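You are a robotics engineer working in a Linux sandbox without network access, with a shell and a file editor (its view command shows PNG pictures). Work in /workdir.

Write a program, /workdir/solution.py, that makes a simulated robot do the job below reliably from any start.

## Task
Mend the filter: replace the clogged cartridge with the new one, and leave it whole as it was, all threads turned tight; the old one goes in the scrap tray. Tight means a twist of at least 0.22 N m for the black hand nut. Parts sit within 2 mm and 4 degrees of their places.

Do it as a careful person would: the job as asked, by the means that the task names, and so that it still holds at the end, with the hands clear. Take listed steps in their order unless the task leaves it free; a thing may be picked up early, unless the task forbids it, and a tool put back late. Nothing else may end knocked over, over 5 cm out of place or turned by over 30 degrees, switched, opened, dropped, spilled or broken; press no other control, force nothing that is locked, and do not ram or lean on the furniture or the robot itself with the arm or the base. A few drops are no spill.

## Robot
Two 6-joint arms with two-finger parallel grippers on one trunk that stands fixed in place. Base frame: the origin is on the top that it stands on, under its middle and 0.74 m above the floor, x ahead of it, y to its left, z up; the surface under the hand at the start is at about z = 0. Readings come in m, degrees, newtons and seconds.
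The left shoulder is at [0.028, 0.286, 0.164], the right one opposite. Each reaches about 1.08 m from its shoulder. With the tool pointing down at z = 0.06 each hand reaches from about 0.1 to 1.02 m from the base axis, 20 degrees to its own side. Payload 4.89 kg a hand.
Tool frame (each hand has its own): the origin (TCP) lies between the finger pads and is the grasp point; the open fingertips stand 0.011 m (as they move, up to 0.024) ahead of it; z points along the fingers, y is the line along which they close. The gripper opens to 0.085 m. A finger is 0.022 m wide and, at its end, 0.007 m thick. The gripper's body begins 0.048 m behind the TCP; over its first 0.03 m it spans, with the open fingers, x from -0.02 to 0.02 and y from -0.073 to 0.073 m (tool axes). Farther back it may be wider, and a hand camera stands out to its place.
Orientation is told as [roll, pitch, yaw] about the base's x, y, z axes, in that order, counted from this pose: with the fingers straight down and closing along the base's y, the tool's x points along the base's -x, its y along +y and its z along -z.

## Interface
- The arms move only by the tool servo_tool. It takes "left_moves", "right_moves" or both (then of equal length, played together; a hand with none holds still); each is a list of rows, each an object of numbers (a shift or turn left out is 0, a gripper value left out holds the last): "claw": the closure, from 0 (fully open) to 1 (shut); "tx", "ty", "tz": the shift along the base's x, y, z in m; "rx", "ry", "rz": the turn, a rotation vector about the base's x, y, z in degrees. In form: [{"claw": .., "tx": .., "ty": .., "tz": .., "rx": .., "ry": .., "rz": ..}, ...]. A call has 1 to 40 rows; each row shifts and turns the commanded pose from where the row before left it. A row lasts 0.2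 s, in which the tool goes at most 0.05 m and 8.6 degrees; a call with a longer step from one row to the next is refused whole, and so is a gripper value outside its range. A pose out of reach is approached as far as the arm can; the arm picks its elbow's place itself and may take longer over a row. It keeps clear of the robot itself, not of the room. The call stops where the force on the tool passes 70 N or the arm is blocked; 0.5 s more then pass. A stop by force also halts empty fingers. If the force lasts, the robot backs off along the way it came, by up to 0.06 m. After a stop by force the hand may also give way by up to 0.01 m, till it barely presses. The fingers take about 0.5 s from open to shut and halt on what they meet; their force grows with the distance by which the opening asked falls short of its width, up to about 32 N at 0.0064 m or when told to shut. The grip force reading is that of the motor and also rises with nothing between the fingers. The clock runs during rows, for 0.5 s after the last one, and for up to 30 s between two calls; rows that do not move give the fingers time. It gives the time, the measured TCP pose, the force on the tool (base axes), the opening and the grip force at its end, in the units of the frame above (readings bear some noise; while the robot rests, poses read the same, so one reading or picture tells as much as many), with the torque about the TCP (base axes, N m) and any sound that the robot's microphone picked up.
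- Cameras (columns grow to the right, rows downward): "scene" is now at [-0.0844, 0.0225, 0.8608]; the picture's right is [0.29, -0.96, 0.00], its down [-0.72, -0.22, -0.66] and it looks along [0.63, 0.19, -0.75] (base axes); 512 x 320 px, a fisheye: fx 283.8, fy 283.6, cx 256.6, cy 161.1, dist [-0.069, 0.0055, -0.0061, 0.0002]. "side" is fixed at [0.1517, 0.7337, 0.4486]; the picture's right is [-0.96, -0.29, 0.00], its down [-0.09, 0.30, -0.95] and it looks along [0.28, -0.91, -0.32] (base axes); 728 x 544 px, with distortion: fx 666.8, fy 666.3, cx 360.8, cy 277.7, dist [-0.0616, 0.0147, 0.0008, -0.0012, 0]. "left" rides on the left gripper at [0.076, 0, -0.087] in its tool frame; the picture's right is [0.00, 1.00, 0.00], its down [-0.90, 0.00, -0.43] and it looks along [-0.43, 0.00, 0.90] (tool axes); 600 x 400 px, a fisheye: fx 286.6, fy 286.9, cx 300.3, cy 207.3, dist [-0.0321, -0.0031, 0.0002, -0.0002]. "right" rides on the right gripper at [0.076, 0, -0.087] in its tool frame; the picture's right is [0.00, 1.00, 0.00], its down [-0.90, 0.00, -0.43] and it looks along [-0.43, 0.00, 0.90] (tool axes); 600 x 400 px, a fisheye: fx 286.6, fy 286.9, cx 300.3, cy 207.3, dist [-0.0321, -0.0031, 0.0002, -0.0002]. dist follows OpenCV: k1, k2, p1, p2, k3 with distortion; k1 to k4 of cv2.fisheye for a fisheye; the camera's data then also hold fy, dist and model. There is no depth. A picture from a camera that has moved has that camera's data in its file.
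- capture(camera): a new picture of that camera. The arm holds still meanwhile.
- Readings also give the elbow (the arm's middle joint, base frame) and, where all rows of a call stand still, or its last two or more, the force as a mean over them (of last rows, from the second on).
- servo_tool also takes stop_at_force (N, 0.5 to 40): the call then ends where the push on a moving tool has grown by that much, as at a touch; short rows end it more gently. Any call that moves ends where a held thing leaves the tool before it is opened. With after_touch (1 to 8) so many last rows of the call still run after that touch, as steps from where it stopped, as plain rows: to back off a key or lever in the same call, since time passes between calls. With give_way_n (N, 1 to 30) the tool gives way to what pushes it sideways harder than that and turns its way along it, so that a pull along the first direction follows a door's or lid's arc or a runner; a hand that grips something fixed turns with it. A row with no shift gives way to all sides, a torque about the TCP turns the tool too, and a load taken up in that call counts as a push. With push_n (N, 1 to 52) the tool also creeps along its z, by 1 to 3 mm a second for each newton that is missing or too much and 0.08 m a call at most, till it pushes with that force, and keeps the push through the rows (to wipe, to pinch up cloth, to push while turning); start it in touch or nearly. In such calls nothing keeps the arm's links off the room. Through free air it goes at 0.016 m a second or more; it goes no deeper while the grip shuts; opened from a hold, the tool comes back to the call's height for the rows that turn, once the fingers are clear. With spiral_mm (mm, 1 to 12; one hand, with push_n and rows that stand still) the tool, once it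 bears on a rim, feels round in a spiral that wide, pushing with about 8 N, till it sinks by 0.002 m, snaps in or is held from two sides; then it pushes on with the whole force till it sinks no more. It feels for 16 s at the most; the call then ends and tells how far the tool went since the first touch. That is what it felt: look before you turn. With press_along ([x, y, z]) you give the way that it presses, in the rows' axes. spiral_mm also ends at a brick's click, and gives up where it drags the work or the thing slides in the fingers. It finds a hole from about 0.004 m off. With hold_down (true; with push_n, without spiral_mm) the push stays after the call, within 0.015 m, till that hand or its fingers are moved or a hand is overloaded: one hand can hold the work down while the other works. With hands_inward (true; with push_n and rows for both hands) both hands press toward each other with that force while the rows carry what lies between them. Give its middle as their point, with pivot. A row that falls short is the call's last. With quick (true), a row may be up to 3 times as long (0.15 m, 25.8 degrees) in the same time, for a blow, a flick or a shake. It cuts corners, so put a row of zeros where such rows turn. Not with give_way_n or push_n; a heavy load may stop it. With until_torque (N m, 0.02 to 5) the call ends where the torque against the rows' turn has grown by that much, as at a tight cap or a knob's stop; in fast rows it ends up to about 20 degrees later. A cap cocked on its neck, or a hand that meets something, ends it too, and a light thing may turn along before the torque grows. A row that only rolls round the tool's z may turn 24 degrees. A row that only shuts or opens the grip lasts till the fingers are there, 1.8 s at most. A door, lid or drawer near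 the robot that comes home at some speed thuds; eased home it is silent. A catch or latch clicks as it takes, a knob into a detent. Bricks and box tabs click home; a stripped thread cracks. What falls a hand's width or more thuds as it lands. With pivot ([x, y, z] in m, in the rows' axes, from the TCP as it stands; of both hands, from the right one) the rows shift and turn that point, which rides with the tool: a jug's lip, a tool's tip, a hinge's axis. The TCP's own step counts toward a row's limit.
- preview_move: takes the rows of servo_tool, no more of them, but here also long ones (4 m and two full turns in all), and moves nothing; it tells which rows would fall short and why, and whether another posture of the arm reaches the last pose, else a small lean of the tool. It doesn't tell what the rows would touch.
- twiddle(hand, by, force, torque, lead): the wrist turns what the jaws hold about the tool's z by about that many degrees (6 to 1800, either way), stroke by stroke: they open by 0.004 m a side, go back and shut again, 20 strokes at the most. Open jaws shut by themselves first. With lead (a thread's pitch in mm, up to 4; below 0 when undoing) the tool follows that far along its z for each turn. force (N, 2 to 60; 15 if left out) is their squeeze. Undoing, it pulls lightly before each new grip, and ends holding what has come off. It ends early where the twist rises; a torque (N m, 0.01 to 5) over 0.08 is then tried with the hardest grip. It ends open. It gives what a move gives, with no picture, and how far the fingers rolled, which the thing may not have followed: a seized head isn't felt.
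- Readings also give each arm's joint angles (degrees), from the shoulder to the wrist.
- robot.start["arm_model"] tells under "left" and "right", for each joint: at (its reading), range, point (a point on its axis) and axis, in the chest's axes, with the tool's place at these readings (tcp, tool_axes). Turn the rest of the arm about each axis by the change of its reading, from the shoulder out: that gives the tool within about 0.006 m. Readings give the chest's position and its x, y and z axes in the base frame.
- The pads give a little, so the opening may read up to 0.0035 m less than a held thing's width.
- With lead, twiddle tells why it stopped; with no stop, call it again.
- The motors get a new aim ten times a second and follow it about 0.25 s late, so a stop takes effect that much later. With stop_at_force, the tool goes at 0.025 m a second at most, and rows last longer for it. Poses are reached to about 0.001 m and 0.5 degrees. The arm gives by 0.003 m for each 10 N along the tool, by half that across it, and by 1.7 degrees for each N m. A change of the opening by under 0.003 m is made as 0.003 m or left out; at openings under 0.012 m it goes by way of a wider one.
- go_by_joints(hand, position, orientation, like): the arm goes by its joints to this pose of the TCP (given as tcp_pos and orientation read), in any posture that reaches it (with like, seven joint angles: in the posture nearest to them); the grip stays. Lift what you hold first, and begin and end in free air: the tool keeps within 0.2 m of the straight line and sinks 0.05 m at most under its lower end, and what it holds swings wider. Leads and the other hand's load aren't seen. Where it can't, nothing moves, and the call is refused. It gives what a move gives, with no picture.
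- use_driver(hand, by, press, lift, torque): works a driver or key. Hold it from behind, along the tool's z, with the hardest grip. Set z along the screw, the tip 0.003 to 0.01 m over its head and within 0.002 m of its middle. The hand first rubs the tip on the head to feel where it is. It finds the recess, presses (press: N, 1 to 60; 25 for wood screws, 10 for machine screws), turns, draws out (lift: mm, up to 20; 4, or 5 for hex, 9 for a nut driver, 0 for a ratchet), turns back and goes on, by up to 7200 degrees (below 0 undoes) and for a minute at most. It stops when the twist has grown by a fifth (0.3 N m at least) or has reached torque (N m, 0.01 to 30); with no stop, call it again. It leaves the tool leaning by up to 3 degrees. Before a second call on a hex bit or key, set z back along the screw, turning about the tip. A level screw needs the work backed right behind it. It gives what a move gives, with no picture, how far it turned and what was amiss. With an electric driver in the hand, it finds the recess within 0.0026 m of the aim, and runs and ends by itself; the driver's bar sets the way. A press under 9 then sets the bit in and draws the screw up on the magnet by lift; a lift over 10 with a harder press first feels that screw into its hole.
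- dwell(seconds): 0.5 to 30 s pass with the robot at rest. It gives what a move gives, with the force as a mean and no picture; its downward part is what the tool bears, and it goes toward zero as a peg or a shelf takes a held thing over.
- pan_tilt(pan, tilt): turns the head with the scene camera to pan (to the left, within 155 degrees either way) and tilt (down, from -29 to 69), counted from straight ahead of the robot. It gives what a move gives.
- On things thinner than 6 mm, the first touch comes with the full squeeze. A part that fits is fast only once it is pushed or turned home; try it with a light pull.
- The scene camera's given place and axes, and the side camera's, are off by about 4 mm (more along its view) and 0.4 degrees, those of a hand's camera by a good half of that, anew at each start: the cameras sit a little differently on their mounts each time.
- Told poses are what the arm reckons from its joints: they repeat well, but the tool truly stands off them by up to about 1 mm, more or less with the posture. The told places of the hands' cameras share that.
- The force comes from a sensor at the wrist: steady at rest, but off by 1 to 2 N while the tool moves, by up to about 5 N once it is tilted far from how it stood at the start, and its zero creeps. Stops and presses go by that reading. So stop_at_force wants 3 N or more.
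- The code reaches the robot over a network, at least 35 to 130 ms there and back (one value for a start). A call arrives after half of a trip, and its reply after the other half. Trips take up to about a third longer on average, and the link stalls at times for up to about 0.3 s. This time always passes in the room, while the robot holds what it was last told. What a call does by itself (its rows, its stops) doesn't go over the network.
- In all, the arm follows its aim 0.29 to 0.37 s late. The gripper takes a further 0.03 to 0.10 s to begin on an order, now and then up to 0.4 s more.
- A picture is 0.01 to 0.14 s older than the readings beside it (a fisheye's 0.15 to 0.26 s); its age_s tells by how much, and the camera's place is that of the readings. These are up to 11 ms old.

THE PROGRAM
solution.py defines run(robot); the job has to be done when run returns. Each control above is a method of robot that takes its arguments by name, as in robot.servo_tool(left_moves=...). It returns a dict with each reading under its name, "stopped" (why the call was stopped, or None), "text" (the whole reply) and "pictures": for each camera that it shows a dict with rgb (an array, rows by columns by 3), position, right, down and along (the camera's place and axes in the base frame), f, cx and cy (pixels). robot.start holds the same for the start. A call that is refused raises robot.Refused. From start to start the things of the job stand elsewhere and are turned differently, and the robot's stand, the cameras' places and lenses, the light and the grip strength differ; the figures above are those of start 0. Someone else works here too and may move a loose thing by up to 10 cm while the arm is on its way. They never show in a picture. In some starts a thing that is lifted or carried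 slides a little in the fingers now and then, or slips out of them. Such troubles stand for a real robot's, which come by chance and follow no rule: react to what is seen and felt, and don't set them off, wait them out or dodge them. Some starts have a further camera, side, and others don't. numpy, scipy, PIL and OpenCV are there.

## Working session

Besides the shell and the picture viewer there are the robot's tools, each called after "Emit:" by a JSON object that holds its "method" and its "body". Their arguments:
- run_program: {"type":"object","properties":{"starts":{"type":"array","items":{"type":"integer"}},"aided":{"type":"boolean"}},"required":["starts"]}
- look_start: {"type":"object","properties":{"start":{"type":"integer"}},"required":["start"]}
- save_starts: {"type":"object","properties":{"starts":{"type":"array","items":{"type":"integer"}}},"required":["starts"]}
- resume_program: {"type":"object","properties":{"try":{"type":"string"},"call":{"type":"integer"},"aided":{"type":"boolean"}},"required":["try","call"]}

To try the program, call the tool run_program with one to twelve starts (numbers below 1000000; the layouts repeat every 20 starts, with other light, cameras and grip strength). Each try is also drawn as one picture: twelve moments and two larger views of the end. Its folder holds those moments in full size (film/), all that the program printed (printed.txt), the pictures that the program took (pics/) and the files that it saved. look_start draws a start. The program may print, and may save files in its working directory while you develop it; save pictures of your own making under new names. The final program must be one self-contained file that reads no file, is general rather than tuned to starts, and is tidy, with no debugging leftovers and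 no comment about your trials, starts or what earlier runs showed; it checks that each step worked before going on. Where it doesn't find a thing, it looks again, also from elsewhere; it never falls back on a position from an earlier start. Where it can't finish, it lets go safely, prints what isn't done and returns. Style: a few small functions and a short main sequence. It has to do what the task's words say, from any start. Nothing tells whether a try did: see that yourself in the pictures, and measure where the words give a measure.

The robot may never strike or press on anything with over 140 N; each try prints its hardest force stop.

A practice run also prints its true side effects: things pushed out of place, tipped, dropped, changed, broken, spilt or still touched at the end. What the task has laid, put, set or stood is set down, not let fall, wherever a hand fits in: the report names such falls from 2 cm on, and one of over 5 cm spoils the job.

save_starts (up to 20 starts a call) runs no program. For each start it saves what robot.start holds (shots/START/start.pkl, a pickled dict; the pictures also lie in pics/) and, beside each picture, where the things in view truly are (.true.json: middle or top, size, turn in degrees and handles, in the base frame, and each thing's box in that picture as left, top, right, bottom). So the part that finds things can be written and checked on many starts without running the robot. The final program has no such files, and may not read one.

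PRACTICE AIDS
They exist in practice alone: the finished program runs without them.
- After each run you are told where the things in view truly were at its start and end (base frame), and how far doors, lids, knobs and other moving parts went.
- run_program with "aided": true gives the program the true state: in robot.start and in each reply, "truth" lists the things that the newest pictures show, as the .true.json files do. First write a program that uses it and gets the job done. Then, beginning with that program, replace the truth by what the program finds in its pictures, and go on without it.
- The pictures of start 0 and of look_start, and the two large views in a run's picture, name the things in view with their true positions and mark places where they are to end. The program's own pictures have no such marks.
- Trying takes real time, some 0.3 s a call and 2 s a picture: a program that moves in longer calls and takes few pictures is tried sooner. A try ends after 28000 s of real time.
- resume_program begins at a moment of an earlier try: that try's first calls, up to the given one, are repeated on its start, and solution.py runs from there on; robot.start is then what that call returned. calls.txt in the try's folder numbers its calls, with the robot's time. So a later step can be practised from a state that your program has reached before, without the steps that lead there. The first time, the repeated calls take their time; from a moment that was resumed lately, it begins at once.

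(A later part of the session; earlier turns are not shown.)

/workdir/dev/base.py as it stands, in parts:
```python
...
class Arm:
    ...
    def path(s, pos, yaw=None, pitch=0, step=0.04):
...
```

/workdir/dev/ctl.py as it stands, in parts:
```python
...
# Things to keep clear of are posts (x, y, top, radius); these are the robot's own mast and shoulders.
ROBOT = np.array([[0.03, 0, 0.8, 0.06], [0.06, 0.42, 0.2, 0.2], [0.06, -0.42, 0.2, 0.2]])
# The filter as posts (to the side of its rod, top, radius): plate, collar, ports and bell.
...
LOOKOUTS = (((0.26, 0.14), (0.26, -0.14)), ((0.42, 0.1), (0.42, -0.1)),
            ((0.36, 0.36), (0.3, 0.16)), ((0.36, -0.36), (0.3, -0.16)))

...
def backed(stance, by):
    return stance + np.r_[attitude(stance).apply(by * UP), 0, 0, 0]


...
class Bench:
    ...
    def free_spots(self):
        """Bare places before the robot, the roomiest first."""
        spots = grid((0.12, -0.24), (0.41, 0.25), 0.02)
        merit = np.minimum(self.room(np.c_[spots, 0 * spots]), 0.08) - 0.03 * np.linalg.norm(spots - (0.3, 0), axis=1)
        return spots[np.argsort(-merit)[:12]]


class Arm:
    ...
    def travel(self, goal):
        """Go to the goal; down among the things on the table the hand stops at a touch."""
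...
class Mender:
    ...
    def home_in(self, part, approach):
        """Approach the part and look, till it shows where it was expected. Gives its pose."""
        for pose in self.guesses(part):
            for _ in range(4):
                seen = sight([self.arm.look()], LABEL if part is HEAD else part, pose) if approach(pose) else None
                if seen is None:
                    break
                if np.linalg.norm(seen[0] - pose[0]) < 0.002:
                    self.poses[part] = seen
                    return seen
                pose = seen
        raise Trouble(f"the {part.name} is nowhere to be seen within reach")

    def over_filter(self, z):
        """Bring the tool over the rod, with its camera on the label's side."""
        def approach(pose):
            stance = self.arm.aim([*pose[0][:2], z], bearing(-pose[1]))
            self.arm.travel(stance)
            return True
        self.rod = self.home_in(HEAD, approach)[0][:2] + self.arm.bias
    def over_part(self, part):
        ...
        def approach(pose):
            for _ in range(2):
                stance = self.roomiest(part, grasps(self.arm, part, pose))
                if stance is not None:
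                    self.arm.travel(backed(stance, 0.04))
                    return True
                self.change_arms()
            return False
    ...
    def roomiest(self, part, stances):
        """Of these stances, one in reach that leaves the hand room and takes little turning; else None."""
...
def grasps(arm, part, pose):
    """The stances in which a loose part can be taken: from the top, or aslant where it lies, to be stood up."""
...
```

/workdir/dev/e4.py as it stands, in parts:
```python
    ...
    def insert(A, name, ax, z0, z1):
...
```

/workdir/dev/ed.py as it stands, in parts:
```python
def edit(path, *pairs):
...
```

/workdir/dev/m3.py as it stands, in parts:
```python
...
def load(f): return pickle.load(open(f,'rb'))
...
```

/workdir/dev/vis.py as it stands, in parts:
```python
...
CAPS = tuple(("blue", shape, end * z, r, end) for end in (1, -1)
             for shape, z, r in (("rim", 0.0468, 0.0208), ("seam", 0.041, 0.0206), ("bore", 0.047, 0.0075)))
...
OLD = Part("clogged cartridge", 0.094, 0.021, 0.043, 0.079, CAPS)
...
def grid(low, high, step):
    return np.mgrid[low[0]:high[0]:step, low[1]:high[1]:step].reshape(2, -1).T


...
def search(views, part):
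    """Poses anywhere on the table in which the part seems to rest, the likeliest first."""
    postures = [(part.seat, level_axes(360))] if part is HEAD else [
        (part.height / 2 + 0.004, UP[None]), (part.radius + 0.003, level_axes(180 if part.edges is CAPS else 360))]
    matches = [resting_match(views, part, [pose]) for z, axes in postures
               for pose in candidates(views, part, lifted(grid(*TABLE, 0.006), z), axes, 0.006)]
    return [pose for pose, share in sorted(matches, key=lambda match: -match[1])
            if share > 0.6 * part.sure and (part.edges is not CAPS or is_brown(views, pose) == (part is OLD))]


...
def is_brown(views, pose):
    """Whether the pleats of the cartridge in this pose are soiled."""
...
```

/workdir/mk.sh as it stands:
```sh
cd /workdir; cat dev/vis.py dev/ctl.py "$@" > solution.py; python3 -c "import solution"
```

```bash
cd /workdir && cat dev/hooks.py dev/lg.sh dev/ed.py dev/off.py
```

```text
# ---- dev logging ----
import time, pickle, traceback
np.set_printoptions(suppress=True, precision=1, linewidth=220, floatmode='fixed')
_S = dict(depth=0, clock=0, truth={}, n=0, r={})
def _log(*a):
    if 'f' not in _S: _S['f'] = open('log.txt', 'w')
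    print(f"{_S['n']:4d} {_S['clock']:6.1f}", ' ' * _S['depth'], *a, file=_S['f'], flush=True)
_N = {'nut': 'black hand nut', 'bell': 'clear filter bell', 'label': 'water filter head', 'filter head': 'water filter head'}
def _err(part, pose):
    t = _S['truth'].get(_N.get(part.name, part.name))
    if pose is None: return 'None' + (f" true {t['centre']} tilt {t['tilt']}" if t else '')
    s = f"{pose[0] * 1000} ax {np.degrees(pose[1][:2]) if pose[1][2] > .9 else (round(bearing(pose[1])), round(np.degrees(np.arcsin(pose[1][2]))))}"
    return s + (f" ERR {(pose[0] - t['centre']) * 1000} tilt {t['tilt']}" if t else '')
class _Spy:
    def __init__(s, r): s._r = r; s.start = r.start; s.Refused = r.Refused
    def __getattr__(s, k):
        def f(**kw):
            _S['n'] += 1
            r = getattr(s._r, k)(**kw)
            _S['clock'] = r.get('clock', _S['clock'])
            if k == 'capture':
                _S['truth'] = {t['name']: t for t in r.get('truth') or [] if 'centre' in t}
            if k == 'preview_move' and 'short' in r['text']: _log('preview:', r['text'][:110])
            if k == 'servo_tool':
                h = 'left' if 'left_moves' in kw else 'right'; rows = kw[h + '_moves']; o = {a: b for a, b in kw.items() if 'moves' not in a}
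                ex = ' | '.join(l for l in r['text'].split('\n') if not l.startswith(('left_', 'right_', 'chest', 'head pan', 'clock', 'left joints', 'right joints', 'stops so far')))
                if o or ex or (len(rows[0]) < 6 and rows != [{}]):
                    _log(h[0], len(rows), {a: round(b, 4) for a, b in rows[0].items()} if len(rows[0]) < 6 else '', o or '', 'p', np.array(r[h + '_tcp_pos']) * 1000, r[h + '_orientation'], 'F', r[h + '_contact_force'], 'T', r[h + '_ft_torque'], 'w', r[h + '_width'], ex.replace("; the commanded pose now lies on the row's line, as far along as the tool got", '')[:260])
            return r
        return f
def _trace(cls, name):
    g = getattr(cls, name)
    def f(self, *a, **k):
        _log('>', name, *[x.name for x in a if isinstance(x, Part)]); _S['depth'] += 1
        try: return g(self, *a, **k)
        except Exception as e:
            if not hasattr(e, 'told'): e.told = 1; _log('!!', repr(e), self.arm.stance * [1e3, 1e3, 1e3, 1, 1, 1], '' if isinstance(e, Trouble) else traceback.format_exc())
            raise
        finally:
            _S['depth'] -= 1
            if name == 'calibrate': _log('mount', self.arm.mount * 1000, 'bias', (self.arm.bias * 1000).round(2).tolist())
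    setattr(cls, name, f)
for _n in 'survey over_filter over_part calibrate find_tray change_arms stand_up take_up take_off set_down put_on check_seated unscrew screw_on tighten remove scrap refit fasten recover prepare'.split():
    if hasattr(Mender, _n): _trace(Mender, _n)
_rm = resting_match
def resting_match(views, part, poses):
    p, q = _rm(views, part, poses); _log('match', part.name, f'{q:.2f}', _err(part, p)); return p, q
_se = search
def search(views, part):
    t = time.process_time(); r = _se(views, part); _log('search', part.name, len(r), f'{time.process_time() - t:.1f}s'); return r
_rf = refine
def refine(views, part, pose, *a, **k):
    p, q = _rf(views, part, pose, *a, **k); _S.setdefault('q', []).append(round(float(q), 2))
    if np.ndim(k.get('lean')) == 0: _log('refine', part.name, f'{q:.2f}', _err(part, p))
    return p, q
_ft = fit
def fit(views, part, pose_of, spread, spans):
    x, q = _ft(views, part, pose_of, spread, spans)
    if len(views) > 4: _log('cal share', f'{q:.2f}', _err(part, pose_of(x)))
    return x, q
_ch = Arm.check_hold
def _check(self, *a):
    h = self.hold; _S['q'] = []; r = _ch(self, *a); R = attitude(self.stance)
    _log('hold', self.load.name, _S['q'], h[0] * 1000, np.degrees(h[1][:2]), '->', self.hold[0] * 1000, np.degrees(self.hold[1][:2]), '|', _err(self.load, (self['tcp_pos'] + R.apply(self.hold[0]), R.apply(self.hold[1]))))
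    return r
Arm.check_hold = _check
_lk = Arm.look
def _look(self, *a, **k):
    v = _lk(self, *a, **k)
    _S['r'][_S['n']] = dict(cam=self.name, mount=self.mount, stance=self.stance, truth=_S['truth'], load=self.load and self.load.name, hold=self.hold, by=[f.name for f in traceback.extract_stack()[-6:-1]])
    pickle.dump(_S['r'], open('looks.pkl', 'wb')); return v
Arm.look = _look
_run = run
def run(robot):
    try: _run(_Spy(robot)); _log('END')
    except Exception as e: _log(traceback.format_exc()); print('CRASH', repr(e))
_pa = patch
def patch(views, colour, *a):
    p = _pa(views, colour, *a)
    if len(views) == 1: _log('patch', len(p) * 16e-6 / .0215, cv2.minAreaRect(np.float32(p[:, :2] * 1000))[0] if len(p) else '', _S['truth'].get('scrap tray', {}).get('centre'))
    return p
sed -E 's/(left|right) joints allow[^|]*(\| )?//' /workdir/runs/$1/log.txt | grep -vE '^ *[0-9]+ +[0-9.]+ +[lr] [0-9]+ (\{\})? +p .* w [0-9.]+ *$' | grep -v "'claw': 0.3\|'claw': 0}" | sed -E "s/\{'stop_at_force': ([0-9]+)\}/saf\1/; s/ +/ /g; s/stopped in row [0-9]+ \([a-z]+ hand\): //; s/the force on the tool changed by as much as was asked/TOUCH/" | cut -c1-260
def edit(path, *pairs):
    s = open(path).read()
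    for a, b in zip(pairs[::2], pairs[1::2]):
        if isinstance(a, tuple):
            i = s.index(a[0]); j = s.index(a[1], i + 1); s = s[:i] + b + s[j:]
        else:
            assert s.count(a) == 1, (s.count(a), a)
            s = s.replace(a, b)
    open(path, 'w').write(s)
import sys,glob,json,pickle,time; sys.path.insert(0,'/workdir/dev')
exec(open('/workdir/dev/vis.py').read()+open('/workdir/dev/ctl.py').read())
from PIL import Image
np.set_printoptions(suppress=True,precision=1,linewidth=220,floatmode='fixed')
NAMES={'nut':'black hand nut','bell':'clear filter bell','label':'water filter head','filter head':'water filter head'}
def looks(run): return pickle.load(open(f'/workdir/runs/{run}/looks.pkl','rb'))
def view(run,n,rows=None):
    A=looks(run); L=A[n]; f=sorted([f for f in glob.glob(f'/workdir/runs/{run}/pics/*.png') if '/000_' not in f],key=lambda f:int(f.split('/')[-1].split('_')[0]))[list(A).index(n)]
    p=json.load(open(f[:-3]+'json')); p['rgb']=np.array(Image.open(f).convert('RGB')); p['position']=np.array(p['position'])
    return View(p,L['mount'],rows),L
def draw(v,items,box=None,sc=2):
    im=cv2.resize(v.picture['rgb'],None,fx=sc,fy=sc,interpolation=cv2.INTER_CUBIC)
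    for part,pose in items:
        for colour,shape,pts,step,seen in outline(part,*pose,v,48):
            for r,c in v.project(pts[seen]).T:
                if abs(r)<1e3 and abs(c)<1e3: cv2.circle(im,(int(round((c+.5)*sc-.5)),int(round((r+.5)*sc-.5))),1,(255,255,0) if colour=='faint' else (255,0,0),-1)
    if box: im=im[box[1]*sc:box[3]*sc,box[0]*sc:box[2]*sc]
    return im
def sheet(ims,cols,out='/workdir/pics/m.png'):
    h=max(i.shape[0] for i in ims); w=max(i.shape[1] for i in ims)
    M=np.zeros((h*((len(ims)+cols-1)//cols),w*cols,3),np.uint8)
    for k,i in enumerate(ims): M[(k//cols)*h:(k//cols)*h+i.shape[0],(k%cols)*w:(k%cols)*w+i.shape[1]]=i
    Image.fromarray(M).save(out)
def tpose(L,part):
    t=L['truth'][NAMES.get(part.name,part.name)]; a=np.radians(t['yaw'])
    if part in (HEAD,LABEL): return np.r_[t['centre'][:2],.01],np.array([np.sin(a),-np.cos(a),0])
    return np.array(t['centre']),(UP if t['tilt']<45 else np.array([np.sin(a),-np.cos(a),0]))
```

```bash
cd /workdir && sh dev/lg.sh 009_start25 | head -150
```

```text
 0 0.0 > prepare
 2 6.1 > change_arms
 3 7.8 > calibrate
 3 7.8 > over_filter
 3 7.8 > survey
 9 17.3 match filter head 0.86 [331.6 93.7 10.0] ax (-174, 0) ERR [ -0.4 -2.3 -66.0] tilt 0
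 9 17.3 match filter head 0.60 [235.8 82.5 10.0] ax (8, 0) ERR [-96.2 -13.5 -66.0] tilt 0
 9 17.3 match filter head 0.45 [345.4 62.4 10.0] ax (152, 0) ERR [ 13.4 -33.6 -66.0] tilt 0
 9 17.3 match filter head 0.36 [353.2 130.3 10.0] ax (-114, 0) ERR [ 21.2 34.3 -66.0] tilt 0
 9 17.3 search filter head 4 3.0s
 12 24.2 match label 1.00 [332.1 94.7 10.0] ax (-173, 0) ERR [ 0.1 -1.3 -66.0] tilt 0
 30 47.7 cal share 0.72 [332.7 96.1 144.5] ax [0.0 0.0] ERR [0.7 0.1 0.5] tilt 0
 30 47.7 match label 1.00 [332.7 95.8 10.0] ax (-173, 0) ERR [ 0.7 -0.2 -66.0] tilt 0
 30 47.7 mount [ 1.0 -0.6 2.4 1.3 -0.0 0.3] bias [0.03, 0.34]
 30 47.7 > change_arms
 31 54.4 > calibrate
 31 54.4 > over_filter
 34 60.1 match label 1.00 [332.0 92.4 10.0] ax (-173, 0) ERR [ -0.0 -3.6 -66.0] tilt 0
 37 62.8 match label 1.00 [331.7 92.7 10.0] ax (-173, 0) ERR [ -0.3 -3.3 -66.0] tilt 0
 55 86.3 cal share 0.82 [333.2 94.7 144.5] ax [0.0 0.0] ERR [ 1.2 -1.3 0.5] tilt 0
 55 86.3 match label 1.00 [333.0 94.8 10.0] ax (-173, 0) ERR [ 1.0 -1.2 -66.0] tilt 0
 55 86.3 mount [ 1.4 -0.2 2.5 1.9 -2.5 -0.8] bias [0.13, -0.04]
 55 86.3 > over_part new cartridge
 55 86.3 > survey
 61 95.3 match new cartridge 0.27 [338.5 98.6 57.4] ax [0.0 0.0] ERR [197.5 -98.4 36.4] tilt 90
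 61 95.3 match new cartridge 0.33 [ 39.2 577.8 51.3] ax [0.0 0.0] ERR [-101.8 380.8 30.3] tilt 90
 61 95.3 match new cartridge 0.18 [ 58.3 -605.7 50.8] ax [0.0 0.0] ERR [ -82.7 -802.7 29.8] tilt 90
 61 95.3 match new cartridge 0.15 [ 42.9 -553.2 50.8] ax [0.0 0.0] ERR [ -98.1 -750.2 29.8] tilt 90
 61 95.3 match new cartridge 0.86 [140.4 195.2 21.7] ax (77, 0) ERR [-0.6 -1.8 0.7] tilt 90
 61 95.3 match new cartridge 0.87 [139.2 195.5 21.9] ax (79, 0) ERR [-1.8 -1.5 0.9] tilt 90
 61 95.3 match new cartridge 0.42 [324.0 102.2 25.8] ax (6, 0) ERR [183.0 -94.8 4.8] tilt 90
 61 95.3 match new cartridge 0.79 [143.6 194.5 21.5] ax (73, 0) ERR [ 2.6 -2.5 0.5] tilt 90
 61 95.3 search new cartridge 5 4.2s
 61 95.3 > change_arms
 62 105.2 > change_arms
 63 106.9 > change_arms
 64 108.5 > change_arms
 65 110.2 > change_arms
 66 111.9 > change_arms
 67 113.5 > survey
 73 122.1 match new cartridge 0.22 [160.1 275.7 51.1] ax [0.0 0.0] ERR [19.1 78.7 30.1] tilt 90
 73 122.1 match new cartridge 0.07 [144.4 243.0 50.8] ax [0.0 0.0] ERR [ 3.4 46.0 29.8] tilt 90
 73 122.1 match new cartridge 0.30 [ 229.0 -591.6 51.8] ax [0.0 0.0] ERR [ 88.0 -788.6 30.8] tilt 90
 73 122.1 match new cartridge 0.20 [182.2 178.2 50.7] ax [0.0 0.0] ERR [ 41.2 -18.8 29.7] tilt 90
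 73 122.1 match new cartridge 0.75 [243.4 71.0 20.2] ax (7, 0) ERR [ 102.4 -126.0 -0.8] tilt 90
 73 122.1 match new cartridge 0.74 [241.3 89.5 21.5] ax (5, 0) ERR [ 100.3 -107.5 0.5] tilt 90
 73 122.1 match new cartridge 0.75 [243.4 72.5 21.7] ax (-174, 0) ERR [ 102.4 -124.5 0.7] tilt 90
 73 122.1 match new cartridge 0.71 [240.8 91.9 20.0] ax (-175, 0) ERR [ 99.8 -105.1 -1.0] tilt 90
 73 122.1 search new cartridge 4 2.6s
 73 122.1 > change_arms
 74 129.8 > change_arms
 75 131.4 > change_arms
 76 133.1 > change_arms
 77 134.7 > change_arms
 78 136.4 > change_arms
 79 138.1 > survey
 85 145.8 match new cartridge 0.39 [ 256.9 -485.3 51.1] ax [0.0 0.0] ERR [ 115.9 -682.3 30.1] tilt 90
 85 145.8 match new cartridge 0.28 [ 297.5 -488.5 50.2] ax [0.0 0.0] ERR [ 156.5 -685.5 29.2] tilt 90
 85 145.8 match new cartridge 0.35 [559.5 136.7 51.3] ax [0.0 0.0] ERR [418.5 -60.3 30.3] tilt 90
 85 145.8 match new cartridge 0.35 [ 284.4 -483.1 50.6] ax [0.0 0.0] ERR [ 143.4 -680.1 29.6] tilt 90
 85 145.8 match new cartridge 0.80 [141.6 194.6 19.9] ax (78, 0) ERR [ 0.6 -2.4 -1.1] tilt 90
 85 145.8 match new cartridge 0.39 [328.7 79.3 18.9] ax (3, 0) ERR [ 187.7 -117.7 -2.1] tilt 90
 85 145.8 match new cartridge 0.38 [326.7 98.9 18.7] ax (4, 0) ERR [185.7 -98.1 -2.3] tilt 90
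 85 145.8 match new cartridge 0.38 [328.5 79.4 20.3] ax (-178, 0) ERR [ 187.5 -117.6 -0.7] tilt 90
 85 145.8 search new cartridge 7 3.1s
 85 145.8 > change_arms
 86 152.9 > change_arms
 87 154.5 > change_arms
 88 156.2 > change_arms
 92 165.6 l 13 saf6 p [559.3 136.4 134.5] [0.1, 0.1, 8.7] F [0.6, 0.3, 0.0] T [-0.03, 0.09, 0.01] w 0.0851 
 94 166.5 match new cartridge 0.16 [549.1 141.0 49.9] ax [0.0 0.0] ERR [408.1 -56.0 28.9] tilt 90
 94 166.5 > survey
 98 175.9 l 11 p [ 346.2 -316.3 379.6] [-0.2, -0.4, -0.3] F [0.3, 0.2, -0.2] T [-0.02, 0.05, 0.0] w 0.0851 left hand out of reach, approached as far as the arm can: row 8 (row 8: joint 3 at its end (1 is at the shoulder); short by 0.016 m and 0.0 degrees)
 100 176.7 match new cartridge 0.41 [335.1 105.7 62.6] ax [0.0 0.0] ERR [194.1 -91.3 41.6] tilt 90
 100 176.7 match new cartridge 0.28 [543.6 4.1 51.1] ax [0.0 0.0] ERR [ 402.6 -192.9 30.1] tilt 90
 100 176.7 match new cartridge 0.34 [544.4 26.6 51.3] ax [0.0 0.0] ERR [ 403.4 -170.4 30.3] tilt 90
 100 176.7 match new cartridge 0.23 [142.5 94.2 49.6] ax [0.0 0.0] ERR [ 1.5 -102.8 28.6] tilt 90
 100 176.7 match new cartridge 0.89 [140.2 195.1 22.1] ax (77, 0) ERR [-0.8 -1.9 1.1] tilt 90
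 100 176.7 match new cartridge 0.90 [138.5 195.6 21.9] ax (79, 0) ERR [-2.5 -1.4 0.9] tilt 90
 100 176.7 match new cartridge 0.87 [137.4 196.0 21.7] ax (81, 0) ERR [-3.6 -1.0 0.7] tilt 90
 100 176.7 match new cartridge 0.53 [326.2 77.7 25.6] ax (9, 0) ERR [ 185.2 -119.3 4.6] tilt 90
 100 176.7 search new cartridge 6 4.1s
 100 176.7 > change_arms
 101 181.8 l 29 p [ 346.7 -314.6 383.2] [-0.4, -0.4, -0.3] F [0.2, -0.2, -0.4] T [0.03, 0.04, 0.0] w 0.0851 left hand out of reach, approached as far as the arm can: row 1 (row 1: joint 3 at its end (1 is at the shoulder); short by 0.017 m and 0.0 degrees)
 101 181.8 !! Trouble('the left hand fell short of its aim') [ 346.7 -314.6 383.2 -0.4 -0.4 -0.3] 
 101 181.8 > recover
 103 183.5 l 2 p [ 345.7 -313.8 385.8] [-0.5, -0.5, -0.3] F [0.2, 0.1, 0.0] T [-0.01, 0.03, -0.01] w 0.0851 left hand out of reach, approached as far as the arm can: row 1 (row 1: joint 3 at its end (1 is at the shoulder); short by 0.017 m and 0.0 degrees)
 103 183.5 !! Trouble('the left hand fell short of its aim') [ 345.7 -313.8 385.8 -0.5 -0.5 -0.3] 
 103 183.5 > recover
 105 185.2 l 2 p [ 344.7 -313.3 388.7] [-0.7, -0.5, -0.3] F [0.5, -0.2, 0.1] T [0.03, 0.07, -0.02] w 0.0851 left hand out of reach, approached as far as the arm can: row 1 (row 1: joint 3 at its end (1 is at the shoulder); short by 0.017 m and 0.0 degrees)
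 105 185.2 !! Trouble('the left hand fell short of its aim') [ 344.7 -313.3 388.7 -0.7 -0.5 -0.3] 
 105 185.2 > prepare
 107 187.7 l 29 p [ 344.5 -311.8 391.5] [-0.8, -0.6, -0.3] F [0.6, -0.3, -0.3] T [0.04, 0.08, -0.01] w 0.0851 left hand out of reach, approached as far as the arm can: row 1 (row 1: joint 3 at its end (1 is at the shoulder); short by 0.012 m and 0.0 degrees)
 107 187.7 !! Trouble('the left hand fell short of its aim') [ 344.5 -311.8 391.5 -0.8 -0.6 -0.3] 
 107 187.7 > recover
 109 189.4 l 2 p [ 344.4 -311.1 395.1] [-1.1, -0.7, -0.3] F [0.4, 0.1, -0.4] T [-0.01, 0.06, 0.0] w 0.0851 left hand out of reach, approached as far as the arm can: row 1 (row 1: joint 3 at its end (1 is at the shoulder); short by 0.017 m and 0.0 degrees)
 109 189.4 !! Trouble('the left hand fell short of its aim') [ 344.4 -311.1 395.1 -1.1 -0.7 -0.3] 
 109 189.4 > recover
 111 191.1 l 2 p [ 343.9 -309.5 398.0] [-1.2, -0.7, -0.3] F [0.5, -0.2, -0.5] T [0.02, 0.08, -0.01] w 0.0851 left hand out of reach, approached as far as the arm can: row 1 (row 1: joint 3 at its end (1 is at the shoulder); short by 0.017 m and 0.0 degrees)
 111 191.1 !! Trouble('the left hand fell short of its aim') [ 343.9 -309.5 398.0 -1.2 -0.7 -0.3] 
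 111 191.1 > prepare
 113 193.8 l 28 p [ 343.4 -309.0 402.0] [-1.5, -0.9, -0.3] F [0.5, 0.1, 0.0] T [-0.02, 0.07, -0.03] w 0.0851 left hand out of reach, approached as far as the arm can: row 1 (row 1: joint 3 at its end (1 is at the shoulder); short by 0.019 m and 0.0 degrees)
 113 193.8 !! Trouble('the left hand fell short of its aim') [ 343.4 -309.0 402.0 -1.5 -0.9 -0.3] 
 113 193.8 > recover
 115 195.5 l 2 p [ 343.2 -307.4 404.6] [-1.6, -0.9, -0.2] F [0.7, 0.2, -0.3] T [-0.03, 0.1, -0.03] w 0.0851 left hand out of reach, approached as far as the arm can: row 1 (row 1: joint 3 at its end (1 is at the shoulder); short by 0.017 m and 0.0 degrees)
 115 195.5 !! Trouble('the left hand fell short of its aim') [ 343.2 -307.4 404.6 -1.6 -0.9 -0.2] 
 115 195.5 > recover
 117 197.2 l 2 p [ 343.0 -307.1 407.5] [-1.8, -1.0, -0.2] F [0.7, -0.1, -0.4] T [0.01, 0.09, -0.02] w 0.0851 left hand out of reach, approached as far as the arm can: row 1 (row 1: joint 3 at its end (1 is at the shoulder); short by 0.017 m and 0.0 degrees)
 117 197.2 !! Trouble('the left hand fell short of its aim') [ 343.0 -307.1 407.5 -1.8 -1.0 -0.2] 
 117 197.2 > prepare
 119 199.7 l 28 p [ 342.5 -305.3 412.4] [-2.1, -1.1, -0.2] F [0.3, -0.2, -0.2] T [0.03, 0.05, -0.02] w 0.0851 left hand out of reach, approached as far as the arm can: row 1 (row 1: joint 3 at its end (1 is at the shoulder); short by 0.008 m and 0.0 degrees)
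 119 199.7 !! Trouble('the left hand fell short of its aim') [ 342.5 -305.3 412.4 -2.1 -1.1 -0.2] 
 119 199.7 > recover
 121 201.5 l 2 p [ 341.6 -304.4 416.0] [-2.3, -1.3, -0.2] F [0.6, -0.1, -0.4] T [0.01, 0.08, -0.01] w 0.0851 left hand out of reach, approached as far as the arm can: row 1 (row 1: joint 3 at its end (1 is at the shoulder); short by 0.017 m and 0.0 degrees)
 121 201.5 !! Trouble('the left hand fell short of its aim') [ 341.6 -304.4 416.0 -2.3 -1.3 -0.2] 
 121 201.5 > recover
 123 203.2 l 2 p [ 341.5 -303.7 418.8] [-2.5, -1.4, -0.2] F [0.6, 0.3, -0.2] T [-0.04, 0.09, -0.03] w 0.0851 left hand out of reach, approached as far as the arm can: row 1 (row 1: joint 3 at its end (1 is at the shoulder); short by 0.017 m and 0.0 degrees)
 123 203.2 !! Trouble('the left hand fell short of its aim') [ 341.5 -303.7 418.8 -2.5 -1.4 -0.2] 
 123 203.2 > prepare
 125 211.1 > change_arms
 126 212.8 > change_arms
 127 214.4 > over_part new cartridge
 127 214.4 > survey
 133 224.0 match new cartridge 0.27 [338.4 98.2 57.5] ax [0.0 0.0] ERR [197.4 -98.8 36.5] tilt 90
 133 224.0 match new cartridge 0.28 [ 39.0 577.6 51.3] ax [0.0 0.0] ERR [-102.0 380.6 30.3] tilt 90
 133 224.0 match new cartridge 0.21 [ 72.6 -557.0 50.6] ax [0.0 0.0] ERR [ -68.4 -754.0 29.6] tilt 90
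 133 224.0 match new cartridge 0.15 [ 42.6 -548.4 51.0] ax [0.0 0.0] ERR [ -98.4 -745.4 30.0] tilt 90
 133 224.0 match new cartridge 0.86 [140.5 194.9 21.8] ax (77, 0) ERR [-0.5 -2.1 0.8] tilt 90
 133 224.0 match new cartridge 0.85 [139.4 195.1 22.0] ax (78, 0) ERR [-1.6 -1.9 1.0] tilt 90
 133 224.0 match new cartridge 0.42 [323.7 103.9 24.7] ax (6, 0) ERR [182.7 -93.1 3.7] tilt 90
 133 224.0 match new cartridge 0.43 [326.8 82.6 22.2] ax (6, 0) ERR [ 185.8 -114.4 1.2] tilt 90
 133 224.0 search new cartridge 4 4.2s
 133 224.0 > change_arms
 134 234.0 > change_arms
 135 235.6 > change_arms
 136 237.3 > change_arms
 137 238.9 > survey
 143 247.3 match new cartridge 0.22 [161.2 271.8 51.0] ax [0.0 0.0] ERR [20.2 74.8 30.0] tilt 90
 143 247.3 match new cartridge 0.09 [144.6 242.4 50.8] ax [0.0 0.0] ERR [ 3.6 45.4 29.8] tilt 90
 143 247.3 match new cartridge 0.33 [ 230.9 -590.9 51.5] ax [0.0 0.0] ERR [ 89.9 -787.9 30.5] tilt 90
 143 247.3 match new cartridge 0.18 [184.4 176.9 50.6] ax [0.0 0.0] ERR [ 43.4 -20.1 29.6] tilt 90
 143 247.3 match new cartridge 0.75 [243.5 70.6 20.8] ax (5, 0) ERR [ 102.5 -126.4 -0.2] tilt 90
 143 247.3 match new cartridge 0.69 [241.0 90.0 20.8] ax (5, 0) ERR [ 100.0 -107.0 -0.2] tilt 90
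 143 247.3 match new cartridge 0.74 [243.4 71.4 21.1] ax (-176, 0) ERR [ 102.4 -125.6 0.1] tilt 90
 143 247.3 match new cartridge 0.69 [240.4 93.0 18.6] ax (-176, 0) ERR [ 99.4 -104.0 -2.4] tilt 90
 143 247.3 search new cartridge 5 2.7s
 143 247.3 > change_arms
 144 255.0 > change_arms
 145 256.7 > change_arms
 146 258.5 > change_arms
```

View /workdir/start0/pics/000_scene.png

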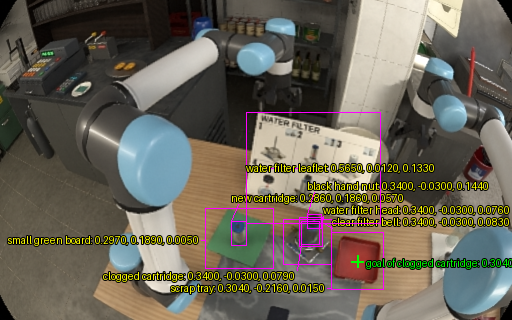

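```bash
cd /workdir && cat > /tmp/p.py <<'EOF'
import sys; sys.path.insert(0,'/workdir/dev')
from ed import edit
edit('dev/ctl.py',
"[0.06, 0.42, 0.2, 0.2], [0.06, -0.42, 0.2, 0.2]])", "[0.06, 0.42, 0.25, 0.09], [0.06, -0.42, 0.25, 0.09]])",
"""            ((0.36, 0.36), (0.3, 0.16)), ((0.36, -0.36), (0.3, -0.16)))""",
"""            ((0.34, 0.26), (0.3, 0.05)), ((0.34, -0.26), (0.3, -0.05)))""",
'''        """Bare places before the robot, the roomiest first."""
        spots = grid((0.12, -0.24), (0.41, 0.25), 0.02)
''','''        """Bare places that both arms get to, the roomiest first."""
        spots = grid((0.12, -0.24), (0.41, 0.25), 0.02)
        spots = spots[np.linalg.norm(np.abs(spots) - ROBOT[1, :2], axis=1) > 0.29]
''',
'''                    self.poses[part] = seen
                    return seen
                pose = seen
''','''                    self.poses[part] = seen
                    self.mounted.discard(part)
                    return seen
                pose = seen
        self.mounted.add(part)  # the one place left
''',
'''                    self.arm.travel(backed(stance, 0.04))
                    return True
''','''                    far = np.linalg.norm((stance - self.arm.stance)[:3]) > 0.16
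                    self.arm.travel(backed(stance, 0.14 if far else 0.04))
                    return True
''',
'''        def approach(pose):
            for _ in range(2):
                stance = self.roomiest(part, grasps(self.arm, part, pose))
''','''        def approach(pose):
            for _ in range(2):
                stance = self.roomiest(part, grasps(self.arm, part, pose))
''',
)
edit('dev/vis.py',
'''    return [pose for pose, share in sorted(matches, key=lambda match: -match[1])
            if share > 0.6 * part.sure and (part.edges is not CAPS or is_brown(views, pose) == (part is OLD))]
''','''    poses = []
    for pose, share in sorted(matches, key=lambda match: -match[1]):
        fresh = all(np.linalg.norm(pose[0] - other[0]) > 0.015 for other in poses)
        if fresh and share > 0.7 * part.sure and (part.edges is not CAPS or is_brown(views, pose) == (part is OLD)):
            poses.append(pose)
    return poses
''')
EOF
python3 /tmp/p.py && sh mk.sh dev/hooks.py && python3 - <<'EOF'
import pickle
s=pickle.load(open('/workdir/shots/0/start.pkl','rb'))
m=s['arm_model']['left']
print(m)
EOF
```

```text
{'at': [13.29, 13.24, 0.01, 80.36, 93.56, 89.98, 13.31], 'range': [[-170.0, 170.0], [-95.0, 112.0], [0.0, 0.0], [2.0, 164.0], [-66.0, 273.0], [-170.0, 170.0], [-175.0, 175.0]], 'point': [[0.06, 0.42, 0.0], [0.0283, 0.2857, 0.0], [0.0283, 0.2857, 0.0], [0.1532, 0.3908, 0.4137], [0.5339, 0.3009, 0.3891], [0.5047, 0.1773, 0.3891], [0.6019, 0.1543, 0.289]], 'axis': [[0.0, 0.0, -1.0], [0.2299, 0.9732, 0.0], [0.0, 0.0, 0.0], [0.2299, 0.9732, 0.0], [-0.2299, -0.9732, 0.0], [0.9732, -0.2299, -0.0007], [0.0007, 0.0002, 1.0]], 'slides': [False, False, False, False, False, False, False], 'tcp': [0.6018, 0.1542, 0.147], 'tool_axes': [[-1.0, -0.0003, 0.0007], [-0.0003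, 1.0, -0.0002], [-0.0007, -0.0002, -1.0]]}
```

```bash
cd /workdir && python3 - <<'EOF'
import pickle
for i in range(20):
    s=pickle.load(open(f'/workdir/shots/{i}/start.pkl','rb'))
    print(i, s['arm_model']['left']['point'][0], s['arm_model']['right']['point'][0], s['chest position'], s['left_tcp_pos'], s['right_tcp_pos'])
EOF
```

```text
0 [0.06, 0.42, 0.0] [0.06, -0.42, 0.0] [0.0, 0.0001, 0.164] [0.6016, 0.1543, 0.3109] [0.5371, -0.2631, 0.3276]
1 [0.06, 0.42, 0.0] [0.06, -0.42, 0.0] [-0.0002, 0.0001, 0.164] [0.5284, 0.188, 0.3582] [0.4774, -0.2948, 0.3685]
2 [0.06, 0.42, 0.0] [0.06, -0.42, 0.0] [0.0, -0.0, 0.1639] [0.5604, 0.0166, 0.3355] [0.5765, -0.5268, 0.3414]
3 [0.06, 0.42, 0.0] [0.06, -0.42, 0.0] [0.0002, -0.0, 0.1639] [0.4677, 0.3095, 0.4124] [0.4604, -0.115, 0.3754]
4 [0.06, 0.42, 0.0] [0.06, -0.42, 0.0] [0.0, -0.0001, 0.164] [0.5324, 0.1755, 0.393] [0.5951, -0.2824, 0.3537]
5 [0.06, 0.42, 0.0] [0.06, -0.42, 0.0] [0.0, 0.0001, 0.1641] [0.5981, 0.3827, 0.3408] [0.4741, -0.028, 0.4007]
6 [0.06, 0.42, 0.0] [0.06, -0.42, 0.0] [0.0001, -0.0001, 0.164] [0.5003, 0.2543, 0.3897] [0.5347, -0.1709, 0.3332]
7 [0.06, 0.42, 0.0] [0.06, -0.42, 0.0] [-0.0002, -0.0, 0.164] [0.5381, 0.1587, 0.3337] [0.5323, -0.1792, 0.377]
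8 [0.06, 0.42, 0.0] [0.06, -0.42, 0.0] [0.0001, 0.0, 0.1639] [0.5591, 0.3082, 0.3809] [0.5614, -0.2645, 0.3838]
9 [0.06, 0.42, 0.0] [0.06, -0.42, 0.0] [0.0001, -0.0, 0.1641] [0.5325, 0.1743, 0.3249] [0.5372, -0.1616, 0.3624]
10 [0.06, 0.42, 0.0] [0.06, -0.42, 0.0] [-0.0001, -0.0001, 0.1639] [0.4919, 0.2697, 0.3294] [0.5496, -0.1138, 0.3187]
11 [0.06, 0.42, 0.0] [0.06, -0.42, 0.0] [0.0, 0.0001, 0.1642] [0.5231, 0.3221, 0.4115] [0.5535, -0.092, 0.3151]
12 [0.06, 0.42, 0.0] [0.06, -0.42, 0.0] [0.0001, -0.0001, 0.164] [0.5273, 0.1921, 0.3482] [0.4909, -0.2713, 0.3177]
13 [0.06, 0.42, 0.0] [0.06, -0.42, 0.0] [0.0, 0.0001, 0.164] [0.5691, 0.3462, 0.3768] [0.5339, -0.1715, 0.3508]
14 [0.06, 0.42, 0.0] [0.06, -0.42, 0.0] [-0.0001, 0.0, 0.1642] [0.4654, 0.0898, 0.4073] [0.5627, -0.3967, 0.3816]
15 [0.06, 0.42, 0.0] [0.06, -0.42, 0.0] [0.0002, 0.0001, 0.1641] [0.4951, 0.2645, 0.4177] [0.521, -0.2075, 0.3221]
16 [0.06, 0.42, 0.0] [0.06, -0.42, 0.0] [-0.0001, -0.0001, 0.164] [0.5036, 0.425, 0.4162] [0.4717, -0.0528, 0.4128]
17 [0.06, 0.42, 0.0] [0.06, -0.42, 0.0] [0.0, 0.0001, 0.1639] [0.5518, 0.2843, 0.3712] [0.5288, -0.1886, 0.3262]
18 [0.06, 0.42, 0.0] [0.06, -0.42, 0.0] [-0.0, 0.0001, 0.1641] [0.4619, 0.1097, 0.3737] [0.5592, -0.3412, 0.3945]
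19 [0.06, 0.42, 0.0] [0.06, -0.42, 0.0] [-0.0001, -0.0001, 0.164] [0.5923, 0.3876, 0.3128] [0.4663, -0.0883, 0.4006]
```

Emit:
{"method": "run_program", "body": {"starts": [25,30,28,2,21,24], "aided": true}}

```text
start 25: the program ran to its end; ended at 693 s after 352 calls; force stops 0; side effects: none; picture: runs/010_start25/film.png
truly, at the start (base frame, m): water filter head middle [0.332, 0.096, 0.076], turned -83.0 degrees; new cartridge middle [0.141, 0.197, 0.021], turned -12.0 degrees; clear filter bell middle [0.332, 0.096, 0.083], turned -83.0 degrees; black hand nut middle [0.332, 0.096, 0.144], turned -83.0 degrees; clogged cartridge middle [0.332, 0.096, 0.079], turned -83.0 degrees; scrap tray top [0.345, -0.083, 0.003], turned -95.0 degrees; water filter leaflet middle [0.608, 0.137, 0.133], turned -92.0 degrees; small green board middle [0.34, 0.31, 0.005], turned -90.0 degrees; scrap tray middle [0.345, -0.083, 0.015], turned -95.0 degrees
truly, at the end (base frame, m): water filter head middle [0.332, 0.096, 0.076], turned -83.0 degrees; new cartridge middle [0.141, 0.197, 0.021], turned -12.0 degrees; clear filter bell middle [0.332, 0.096, 0.083], turned -83.0 degrees; black hand nut middle [0.332, 0.096, 0.144], turned -83.0 degrees; clogged cartridge middle [0.332, 0.096, 0.079], turned -83.0 degrees; scrap tray top [0.345, -0.083, 0.003], turned -95.0 degrees; tall coffee glass middle [0.485, -0.52, 0.066], turned -90.0 degrees; water filter leaflet middle [0.608, 0.137, 0.133], turned -92.0 degrees; glass holder middle [0.39, -0.497, 0.035], turned -90.0 degrees
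Setback: the new cartridge is nowhere to be seen within reach.
Setback: the new cartridge is nowhere to be seen within reach.
Setback: the new cartridge is nowhere to be seen within reach.
Setback: the new cartridge is nowhere to be seen within reach.
Setback: the new cartridge is nowhere to be seen within reach.
Setback: the new cartridge is nowhere to be seen within reach.
Not done: find the filter; take the nut off; take the bell off; put the clogged cartridge in the scrap tray; fit the new cartridge; put the bell back; screw the nut tight; make sure that the clogged cartridge is still in the tray.

start 30: the program ran to its end; ended at 629 s after 333 calls; force stops 0; side effects: none; picture: runs/010_start30/film.png
truly, at the start (base frame, m): water filter head middle [0.395, 0.056, 0.076], turned -62.0 degrees; new cartridge middle [0.205, 0.255, 0.02], turned -91.0 degrees; clear filter bell middle [0.395, 0.056, 0.083], turned -62.0 degrees; black hand nut middle [0.395, 0.056, 0.144], turned -62.0 degrees; clogged cartridge middle [0.395, 0.056, 0.079], turned -62.0 degrees; scrap tray top [0.349, -0.196, 0.003], turned -102.0 degrees; water filter leaflet middle [0.6, 0.156, 0.133], turned -88.0 degrees; scrap tray middle [0.349, -0.196, 0.015], turned -102.0 degrees; small green board middle [0.365, 0.266, 0.005], turned -90.0 degrees
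truly, at the end (base frame, m): 
The filter is mended.

start 28: the program ran to its end; ended at 680 s after 344 calls; force stops 0; side effects: none; picture: runs/010_start28/film.png
truly, at the start (base frame, m): water filter head middle [0.411, 0.025, 0.076], turned -123.0 degrees; new cartridge middle [0.248, 0.099, 0.021], turned -4.0 degrees; clear filter bell middle [0.411, 0.025, 0.083], turned -123.0 degrees; black hand nut middle [0.411, 0.025, 0.144], turned -123.0 degrees; clogged cartridge middle [0.411, 0.025, 0.079], turned -123.0 degrees; scrap tray top [0.37, -0.205, 0.003], turned -107.0 degrees; water filter leaflet middle [0.618, 0.138, 0.133], turned -92.0 degrees; scrap tray middle [0.37, -0.205, 0.015], turned -107.0 degrees; small green board middle [0.337, 0.252, 0.005], turned -96.0 degrees
truly, at the end (base frame, m): water filter head middle [0.411, 0.025, 0.076], turned -123.0 degrees; new cartridge middle [0.411, 0.025, 0.079], turned 71.0 degrees; clear filter bell middle [0.411, 0.024, 0.083], turned -123.0 degrees; black hand nut middle [0.411, 0.025, 0.145], turned 167.0 degrees; clogged cartridge middle [0.372, -0.206, 0.051], turned -90.0 degrees; scrap tray top [0.37, -0.205, 0.003], turned -107.0 degrees; water filter leaflet middle [0.618, 0.138, 0.133], turned -92.0 degrees; tall coffee glass middle [0.485, -0.57, 0.066], turned -90.0 degrees
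The filter is mended.

start 2: the program ran to its end; ended at 807 s after 425 calls; force stops 0; side effects: none; picture: runs/010_start2/film.png
truly, at the start (base frame, m): water filter head middle [0.236, -0.066, 0.076], turned -61.0 degrees; new cartridge middle [0.373, 0.081, 0.057], turned 47.0 degrees; clear filter bell middle [0.236, -0.066, 0.083], turned -61.0 degrees; black hand nut middle [0.236, -0.066, 0.144], turned -61.0 degrees; clogged cartridge middle [0.236, -0.066, 0.079], turned -61.0 degrees; scrap tray top [0.371, -0.302, 0.003], turned -63.0 degrees; water filter leaflet middle [0.614, 0.093, 0.133], turned -94.0 degrees; tall coffee glass middle [0.485, -0.67, 0.066], turned -90.0 degrees; glass holder middle [0.39, -0.647, 0.035], turned -90.0 degrees; white serving board middle [0.365, -0.65, 0.005], turned -90.0 degrees; small green board middle [0.34, 0.16, 0.005], turned -90.0 degrees
truly, at the end (base frame, m): water filter head middle [0.236, -0.066, 0.076], turned -61.0 degrees; new cartridge middle [0.236, -0.066, 0.079], turned 57.0 degrees; clear filter bell middle [0.236, -0.065, 0.083], turned -72.0 degrees; black hand nut middle [0.236, -0.066, 0.145], turned -98.0 degrees; clogged cartridge middle [0.369, -0.298, 0.051], turned -90.0 degrees; scrap tray top [0.371, -0.302, 0.003], turned -63.0 degrees; water filter leaflet middle [0.614, 0.093, 0.133], turned -94.0 degrees
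Setback: the bell slipped out of the fingers.
Setback: the scrap tray is nowhere to be seen.
Setback: the bell is not on its seat.
Setback: the bell is not on its seat.
Setback: the bell is not on its seat.
The filter is mended.

start 21: the program ran to its end; ended at 590 s after 308 calls; force stops 0; side effects: none; picture: runs/010_start21/film.png
truly, at the start (base frame, m): water filter head middle [0.356, -0.036, 0.076], turned -138.0 degrees; new cartridge middle [0.271, 0.211, 0.057], turned -55.0 degrees; clear filter bell middle [0.356, -0.036, 0.083], turned -138.0 degrees; black hand nut middle [0.356, -0.036, 0.144], turned -138.0 degrees; clogged cartridge middle [0.356, -0.036, 0.079], turned -138.0 degrees; scrap tray top [0.312, -0.25, 0.003], turned -110.0 degrees; water filter leaflet middle [0.568, 0.058, 0.133], turned -91.0 degrees; scrap tray middle [0.312, -0.25, 0.015], turned -110.0 degrees; small green board middle [0.313, 0.219, 0.005], turned -89.0 degrees
truly, at the end (base frame, m): water filter head middle [0.355, -0.035, 0.076], turned -137.0 degrees; new cartridge middle [0.354, -0.035, 0.079], turned -102.0 degrees; clear filter bell middle [0.354, -0.034, 0.083], turned -137.0 degrees; black hand nut middle [0.355, -0.035, 0.145], turned -178.0 degrees; clogged cartridge middle [0.317, -0.251, 0.051], turned -89.0 degrees; scrap tray top [0.312, -0.25, 0.003], turned -110.0 degrees
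The filter is mended.

start 24: the program ran to its end; ended at 1427 s after 628 calls; force stops 0; side effects: none; picture: runs/010_start24/film.png
truly, at the start (base frame, m): water filter head middle [0.208, -0.032, 0.076], turned -111.0 degrees; new cartridge middle [0.215, 0.195, 0.057], turned 139.0 degrees; clear filter bell middle [0.208, -0.032, 0.083], turned -111.0 degrees; black hand nut middle [0.208, -0.032, 0.144], turned -111.0 degrees; clogged cartridge middle [0.208, -0.032, 0.079], turned -111.0 degrees; scrap tray top [0.286, -0.22, 0.003], turned -103.0 degrees; water filter leaflet middle [0.551, 0.04, 0.133], turned -85.0 degrees; small green board middle [0.284, 0.218, 0.005], turned -75.0 degrees; tall coffee glass middle [0.435, -0.62, 0.066], turned -90.0 degrees
truly, at the end (base frame, m): water filter head middle [0.209, -0.032, 0.076], turned -111.0 degrees; new cartridge middle [0.209, -0.031, 0.079], turned 114.0 degrees; clear filter bell middle [0.208, -0.031, 0.083], turned -112.0 degrees; black hand nut middle [0.208, -0.031, 0.145], turned -133.0 degrees; clogged cartridge middle [0.29, -0.22, 0.051], turned -90.0 degrees; scrap tray top [0.286, -0.22, 0.003], turned -103.0 degrees
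Setback: the nut slipped out of the fingers.
Setback: the nut does not draw tight.
Setback: the nut does not draw tight.
Setback: the fingers missed the nut.
Setback: the nut is nowhere to be seen within reach.
Setback: the fingers missed the nut.
Not done: screw the nut tight; make sure that the clogged cartridge is still in the tray.
```

```bash
cd /workdir && sh dev/lg.sh 010_start25 | sed -n 22,75p
```

```text
 55 85.4 mount [ 1.5 -1.1 2.6 6.4 -1.8 -0.2] bias [-0.72, -0.08]
 55 85.4 > over_part new cartridge
 55 85.4 > survey
 61 94.4 match new cartridge 0.25 [339.3 98.4 57.9] ax [0.0 0.0] ERR [198.3 -98.6 36.9] tilt 90
 61 94.4 match new cartridge 0.33 [ 40.5 575.7 51.2] ax [0.0 0.0] ERR [-100.5 378.7 30.2] tilt 90
 61 94.4 match new cartridge 0.16 [ 51.7 -549.2 50.8] ax [0.0 0.0] ERR [ -89.3 -746.2 29.8] tilt 90
 61 94.4 match new cartridge 0.30 [ 24.7 568.4 51.6] ax [0.0 0.0] ERR [-116.3 371.4 30.6] tilt 90
 61 94.4 match new cartridge 0.87 [141.5 194.9 20.9] ax (78, 0) ERR [ 0.5 -2.1 -0.1] tilt 90
 61 94.4 match new cartridge 0.73 [145.9 193.6 20.8] ax (72, 0) ERR [ 4.9 -3.4 -0.2] tilt 90
 61 94.4 match new cartridge 0.88 [140.0 195.2 21.1] ax (79, 0) ERR [-1.0 -1.8 0.1] tilt 90
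 61 94.4 match new cartridge 0.41 [324.9 104.2 25.2] ax (5, 0) ERR [183.9 -92.8 4.2] tilt 90
 61 94.4 search new cartridge 2 3.9s
 61 94.4 > change_arms
 62 104.1 > change_arms
 63 105.8 > survey
 69 114.1 match new cartridge 0.17 [167.3 271.3 51.1] ax [0.0 0.0] ERR [26.3 74.3 30.1] tilt 90
 69 114.1 match new cartridge 0.15 [179.9 172.8 50.7] ax [0.0 0.0] ERR [ 38.9 -24.2 29.7] tilt 90
 69 114.1 match new cartridge 0.07 [143.1 232.0 51.0] ax [0.0 0.0] ERR [ 2.1 35.0 30.0] tilt 90
 69 114.1 match new cartridge 0.25 [ 273.6 -597.3 50.6] ax [0.0 0.0] ERR [ 132.6 -794.3 29.6] tilt 90
 69 114.1 match new cartridge 0.76 [244.5 70.6 20.5] ax (7, 0) ERR [ 103.5 -126.4 -0.5] tilt 90
 69 114.1 match new cartridge 0.73 [242.6 88.6 21.0] ax (5, 0) ERR [ 101.6 -108.4 0.0] tilt 90
 69 114.1 match new cartridge 0.78 [244.5 71.4 20.6] ax (-174, 0) ERR [ 103.5 -125.6 -0.4] tilt 90
 69 114.1 match new cartridge 0.71 [241.7 92.7 19.2] ax (-175, 0) ERR [ 100.7 -104.3 -1.8] tilt 90
 69 114.1 search new cartridge 2 2.6s
 69 114.1 > change_arms
 70 121.7 > change_arms
 71 123.3 > change_arms
 72 125.0 > change_arms
 73 126.6 > survey
 79 134.8 match new cartridge 0.27 [335.3 88.9 59.6] ax [0.0 0.0] ERR [ 194.3 -108.1 38.6] tilt 90
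 79 134.8 match new cartridge 0.35 [ 256.1 -597.6 51.5] ax [0.0 0.0] ERR [ 115.1 -794.6 30.5] tilt 90
 79 134.8 match new cartridge 0.36 [ 282.3 -599.6 51.7] ax [0.0 0.0] ERR [ 141.3 -796.6 30.7] tilt 90
 79 134.8 match new cartridge 0.27 [ 64.0 -342.5 50.9] ax [0.0 0.0] ERR [ -77.0 -539.5 29.9] tilt 90
 79 134.8 match new cartridge 0.90 [141.3 194.4 20.5] ax (78, 0) ERR [ 0.3 -2.6 -0.5] tilt 90
 79 134.8 match new cartridge 0.38 [329.2 81.2 20.8] ax (7, 0) ERR [ 188.2 -115.8 -0.2] tilt 90
 79 134.8 match new cartridge 0.35 [119.8 108.7 19.1] ax (75, 0) ERR [-21.2 -88.3 -1.9] tilt 90
 79 134.8 match new cartridge 0.40 [326.5 104.7 19.7] ax (6, 0) ERR [185.5 -92.3 -1.3] tilt 90
 79 134.8 search new cartridge 5 3.5s
 79 134.8 > change_arms
 80 142.9 > change_arms
 82 144.6 preview: left hand would fall short: row 9, 10, 11, 12, 13, 14, 15, 16, 17, 18 (row 9: joint 3 at its end (1 is at the 
 83 144.6 preview: left hand would fall short: row 9, 10, 11, 12, 13, 14, 15, 16, 17, 18 (row 9: joint 3 at its end (1 is at the 
 84 144.6 preview: left hand would fall short: row 9, 10, 11, 12, 13, 14, 15, 16, 17, 18 (row 9: joint 3 at its end (1 is at the 
 85 144.6 preview: left hand would fall short: row 9, 10, 11, 12, 13, 14, 15, 16, 17, 18 (row 9: joint 3 at its end (1 is at the 
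 86 144.6 preview: left hand would fall short: row 10, 11, 12, 13, 14, 15, 16, 17, 18, 19 (row 10: joint 3 at its end (1 is at th
 87 144.6 preview: left hand would fall short: row 9, 10, 11, 12, 13, 14, 15, 16, 17, 18 (row 9: joint 3 at its end (1 is at the 
 88 144.6 preview: left hand would fall short: row 9, 10, 11, 12, 13, 14, 15, 16, 17, 18 (row 9: joint 3 at its end (1 is at the 
 89 144.6 preview: left hand would fall short: row 11, 12, 13, 14, 15, 16, 17, 18, 19, 20, 21 (row 11: joint 3 at its end (1 is a
 89 144.6 > change_arms
 94 152.8 match new cartridge 0.03 [ 270.3 -595.9 51.6] ax [0.0 0.0] ERR [ 129.3 -792.9 30.6] tilt 90
 95 152.8 preview: right hand would fall short: row 10, 11, 12, 13, 14, 15 (row 10: the arm would meet the other arm; short by 0.
 95 152.8 > change_arms
 97 158.1 preview: left hand would fall short: row 12, 13, 14, 15 (row 12: the arm would meet the robot's body; short by 0.071 m 
 97 158.1 > change_arms
```

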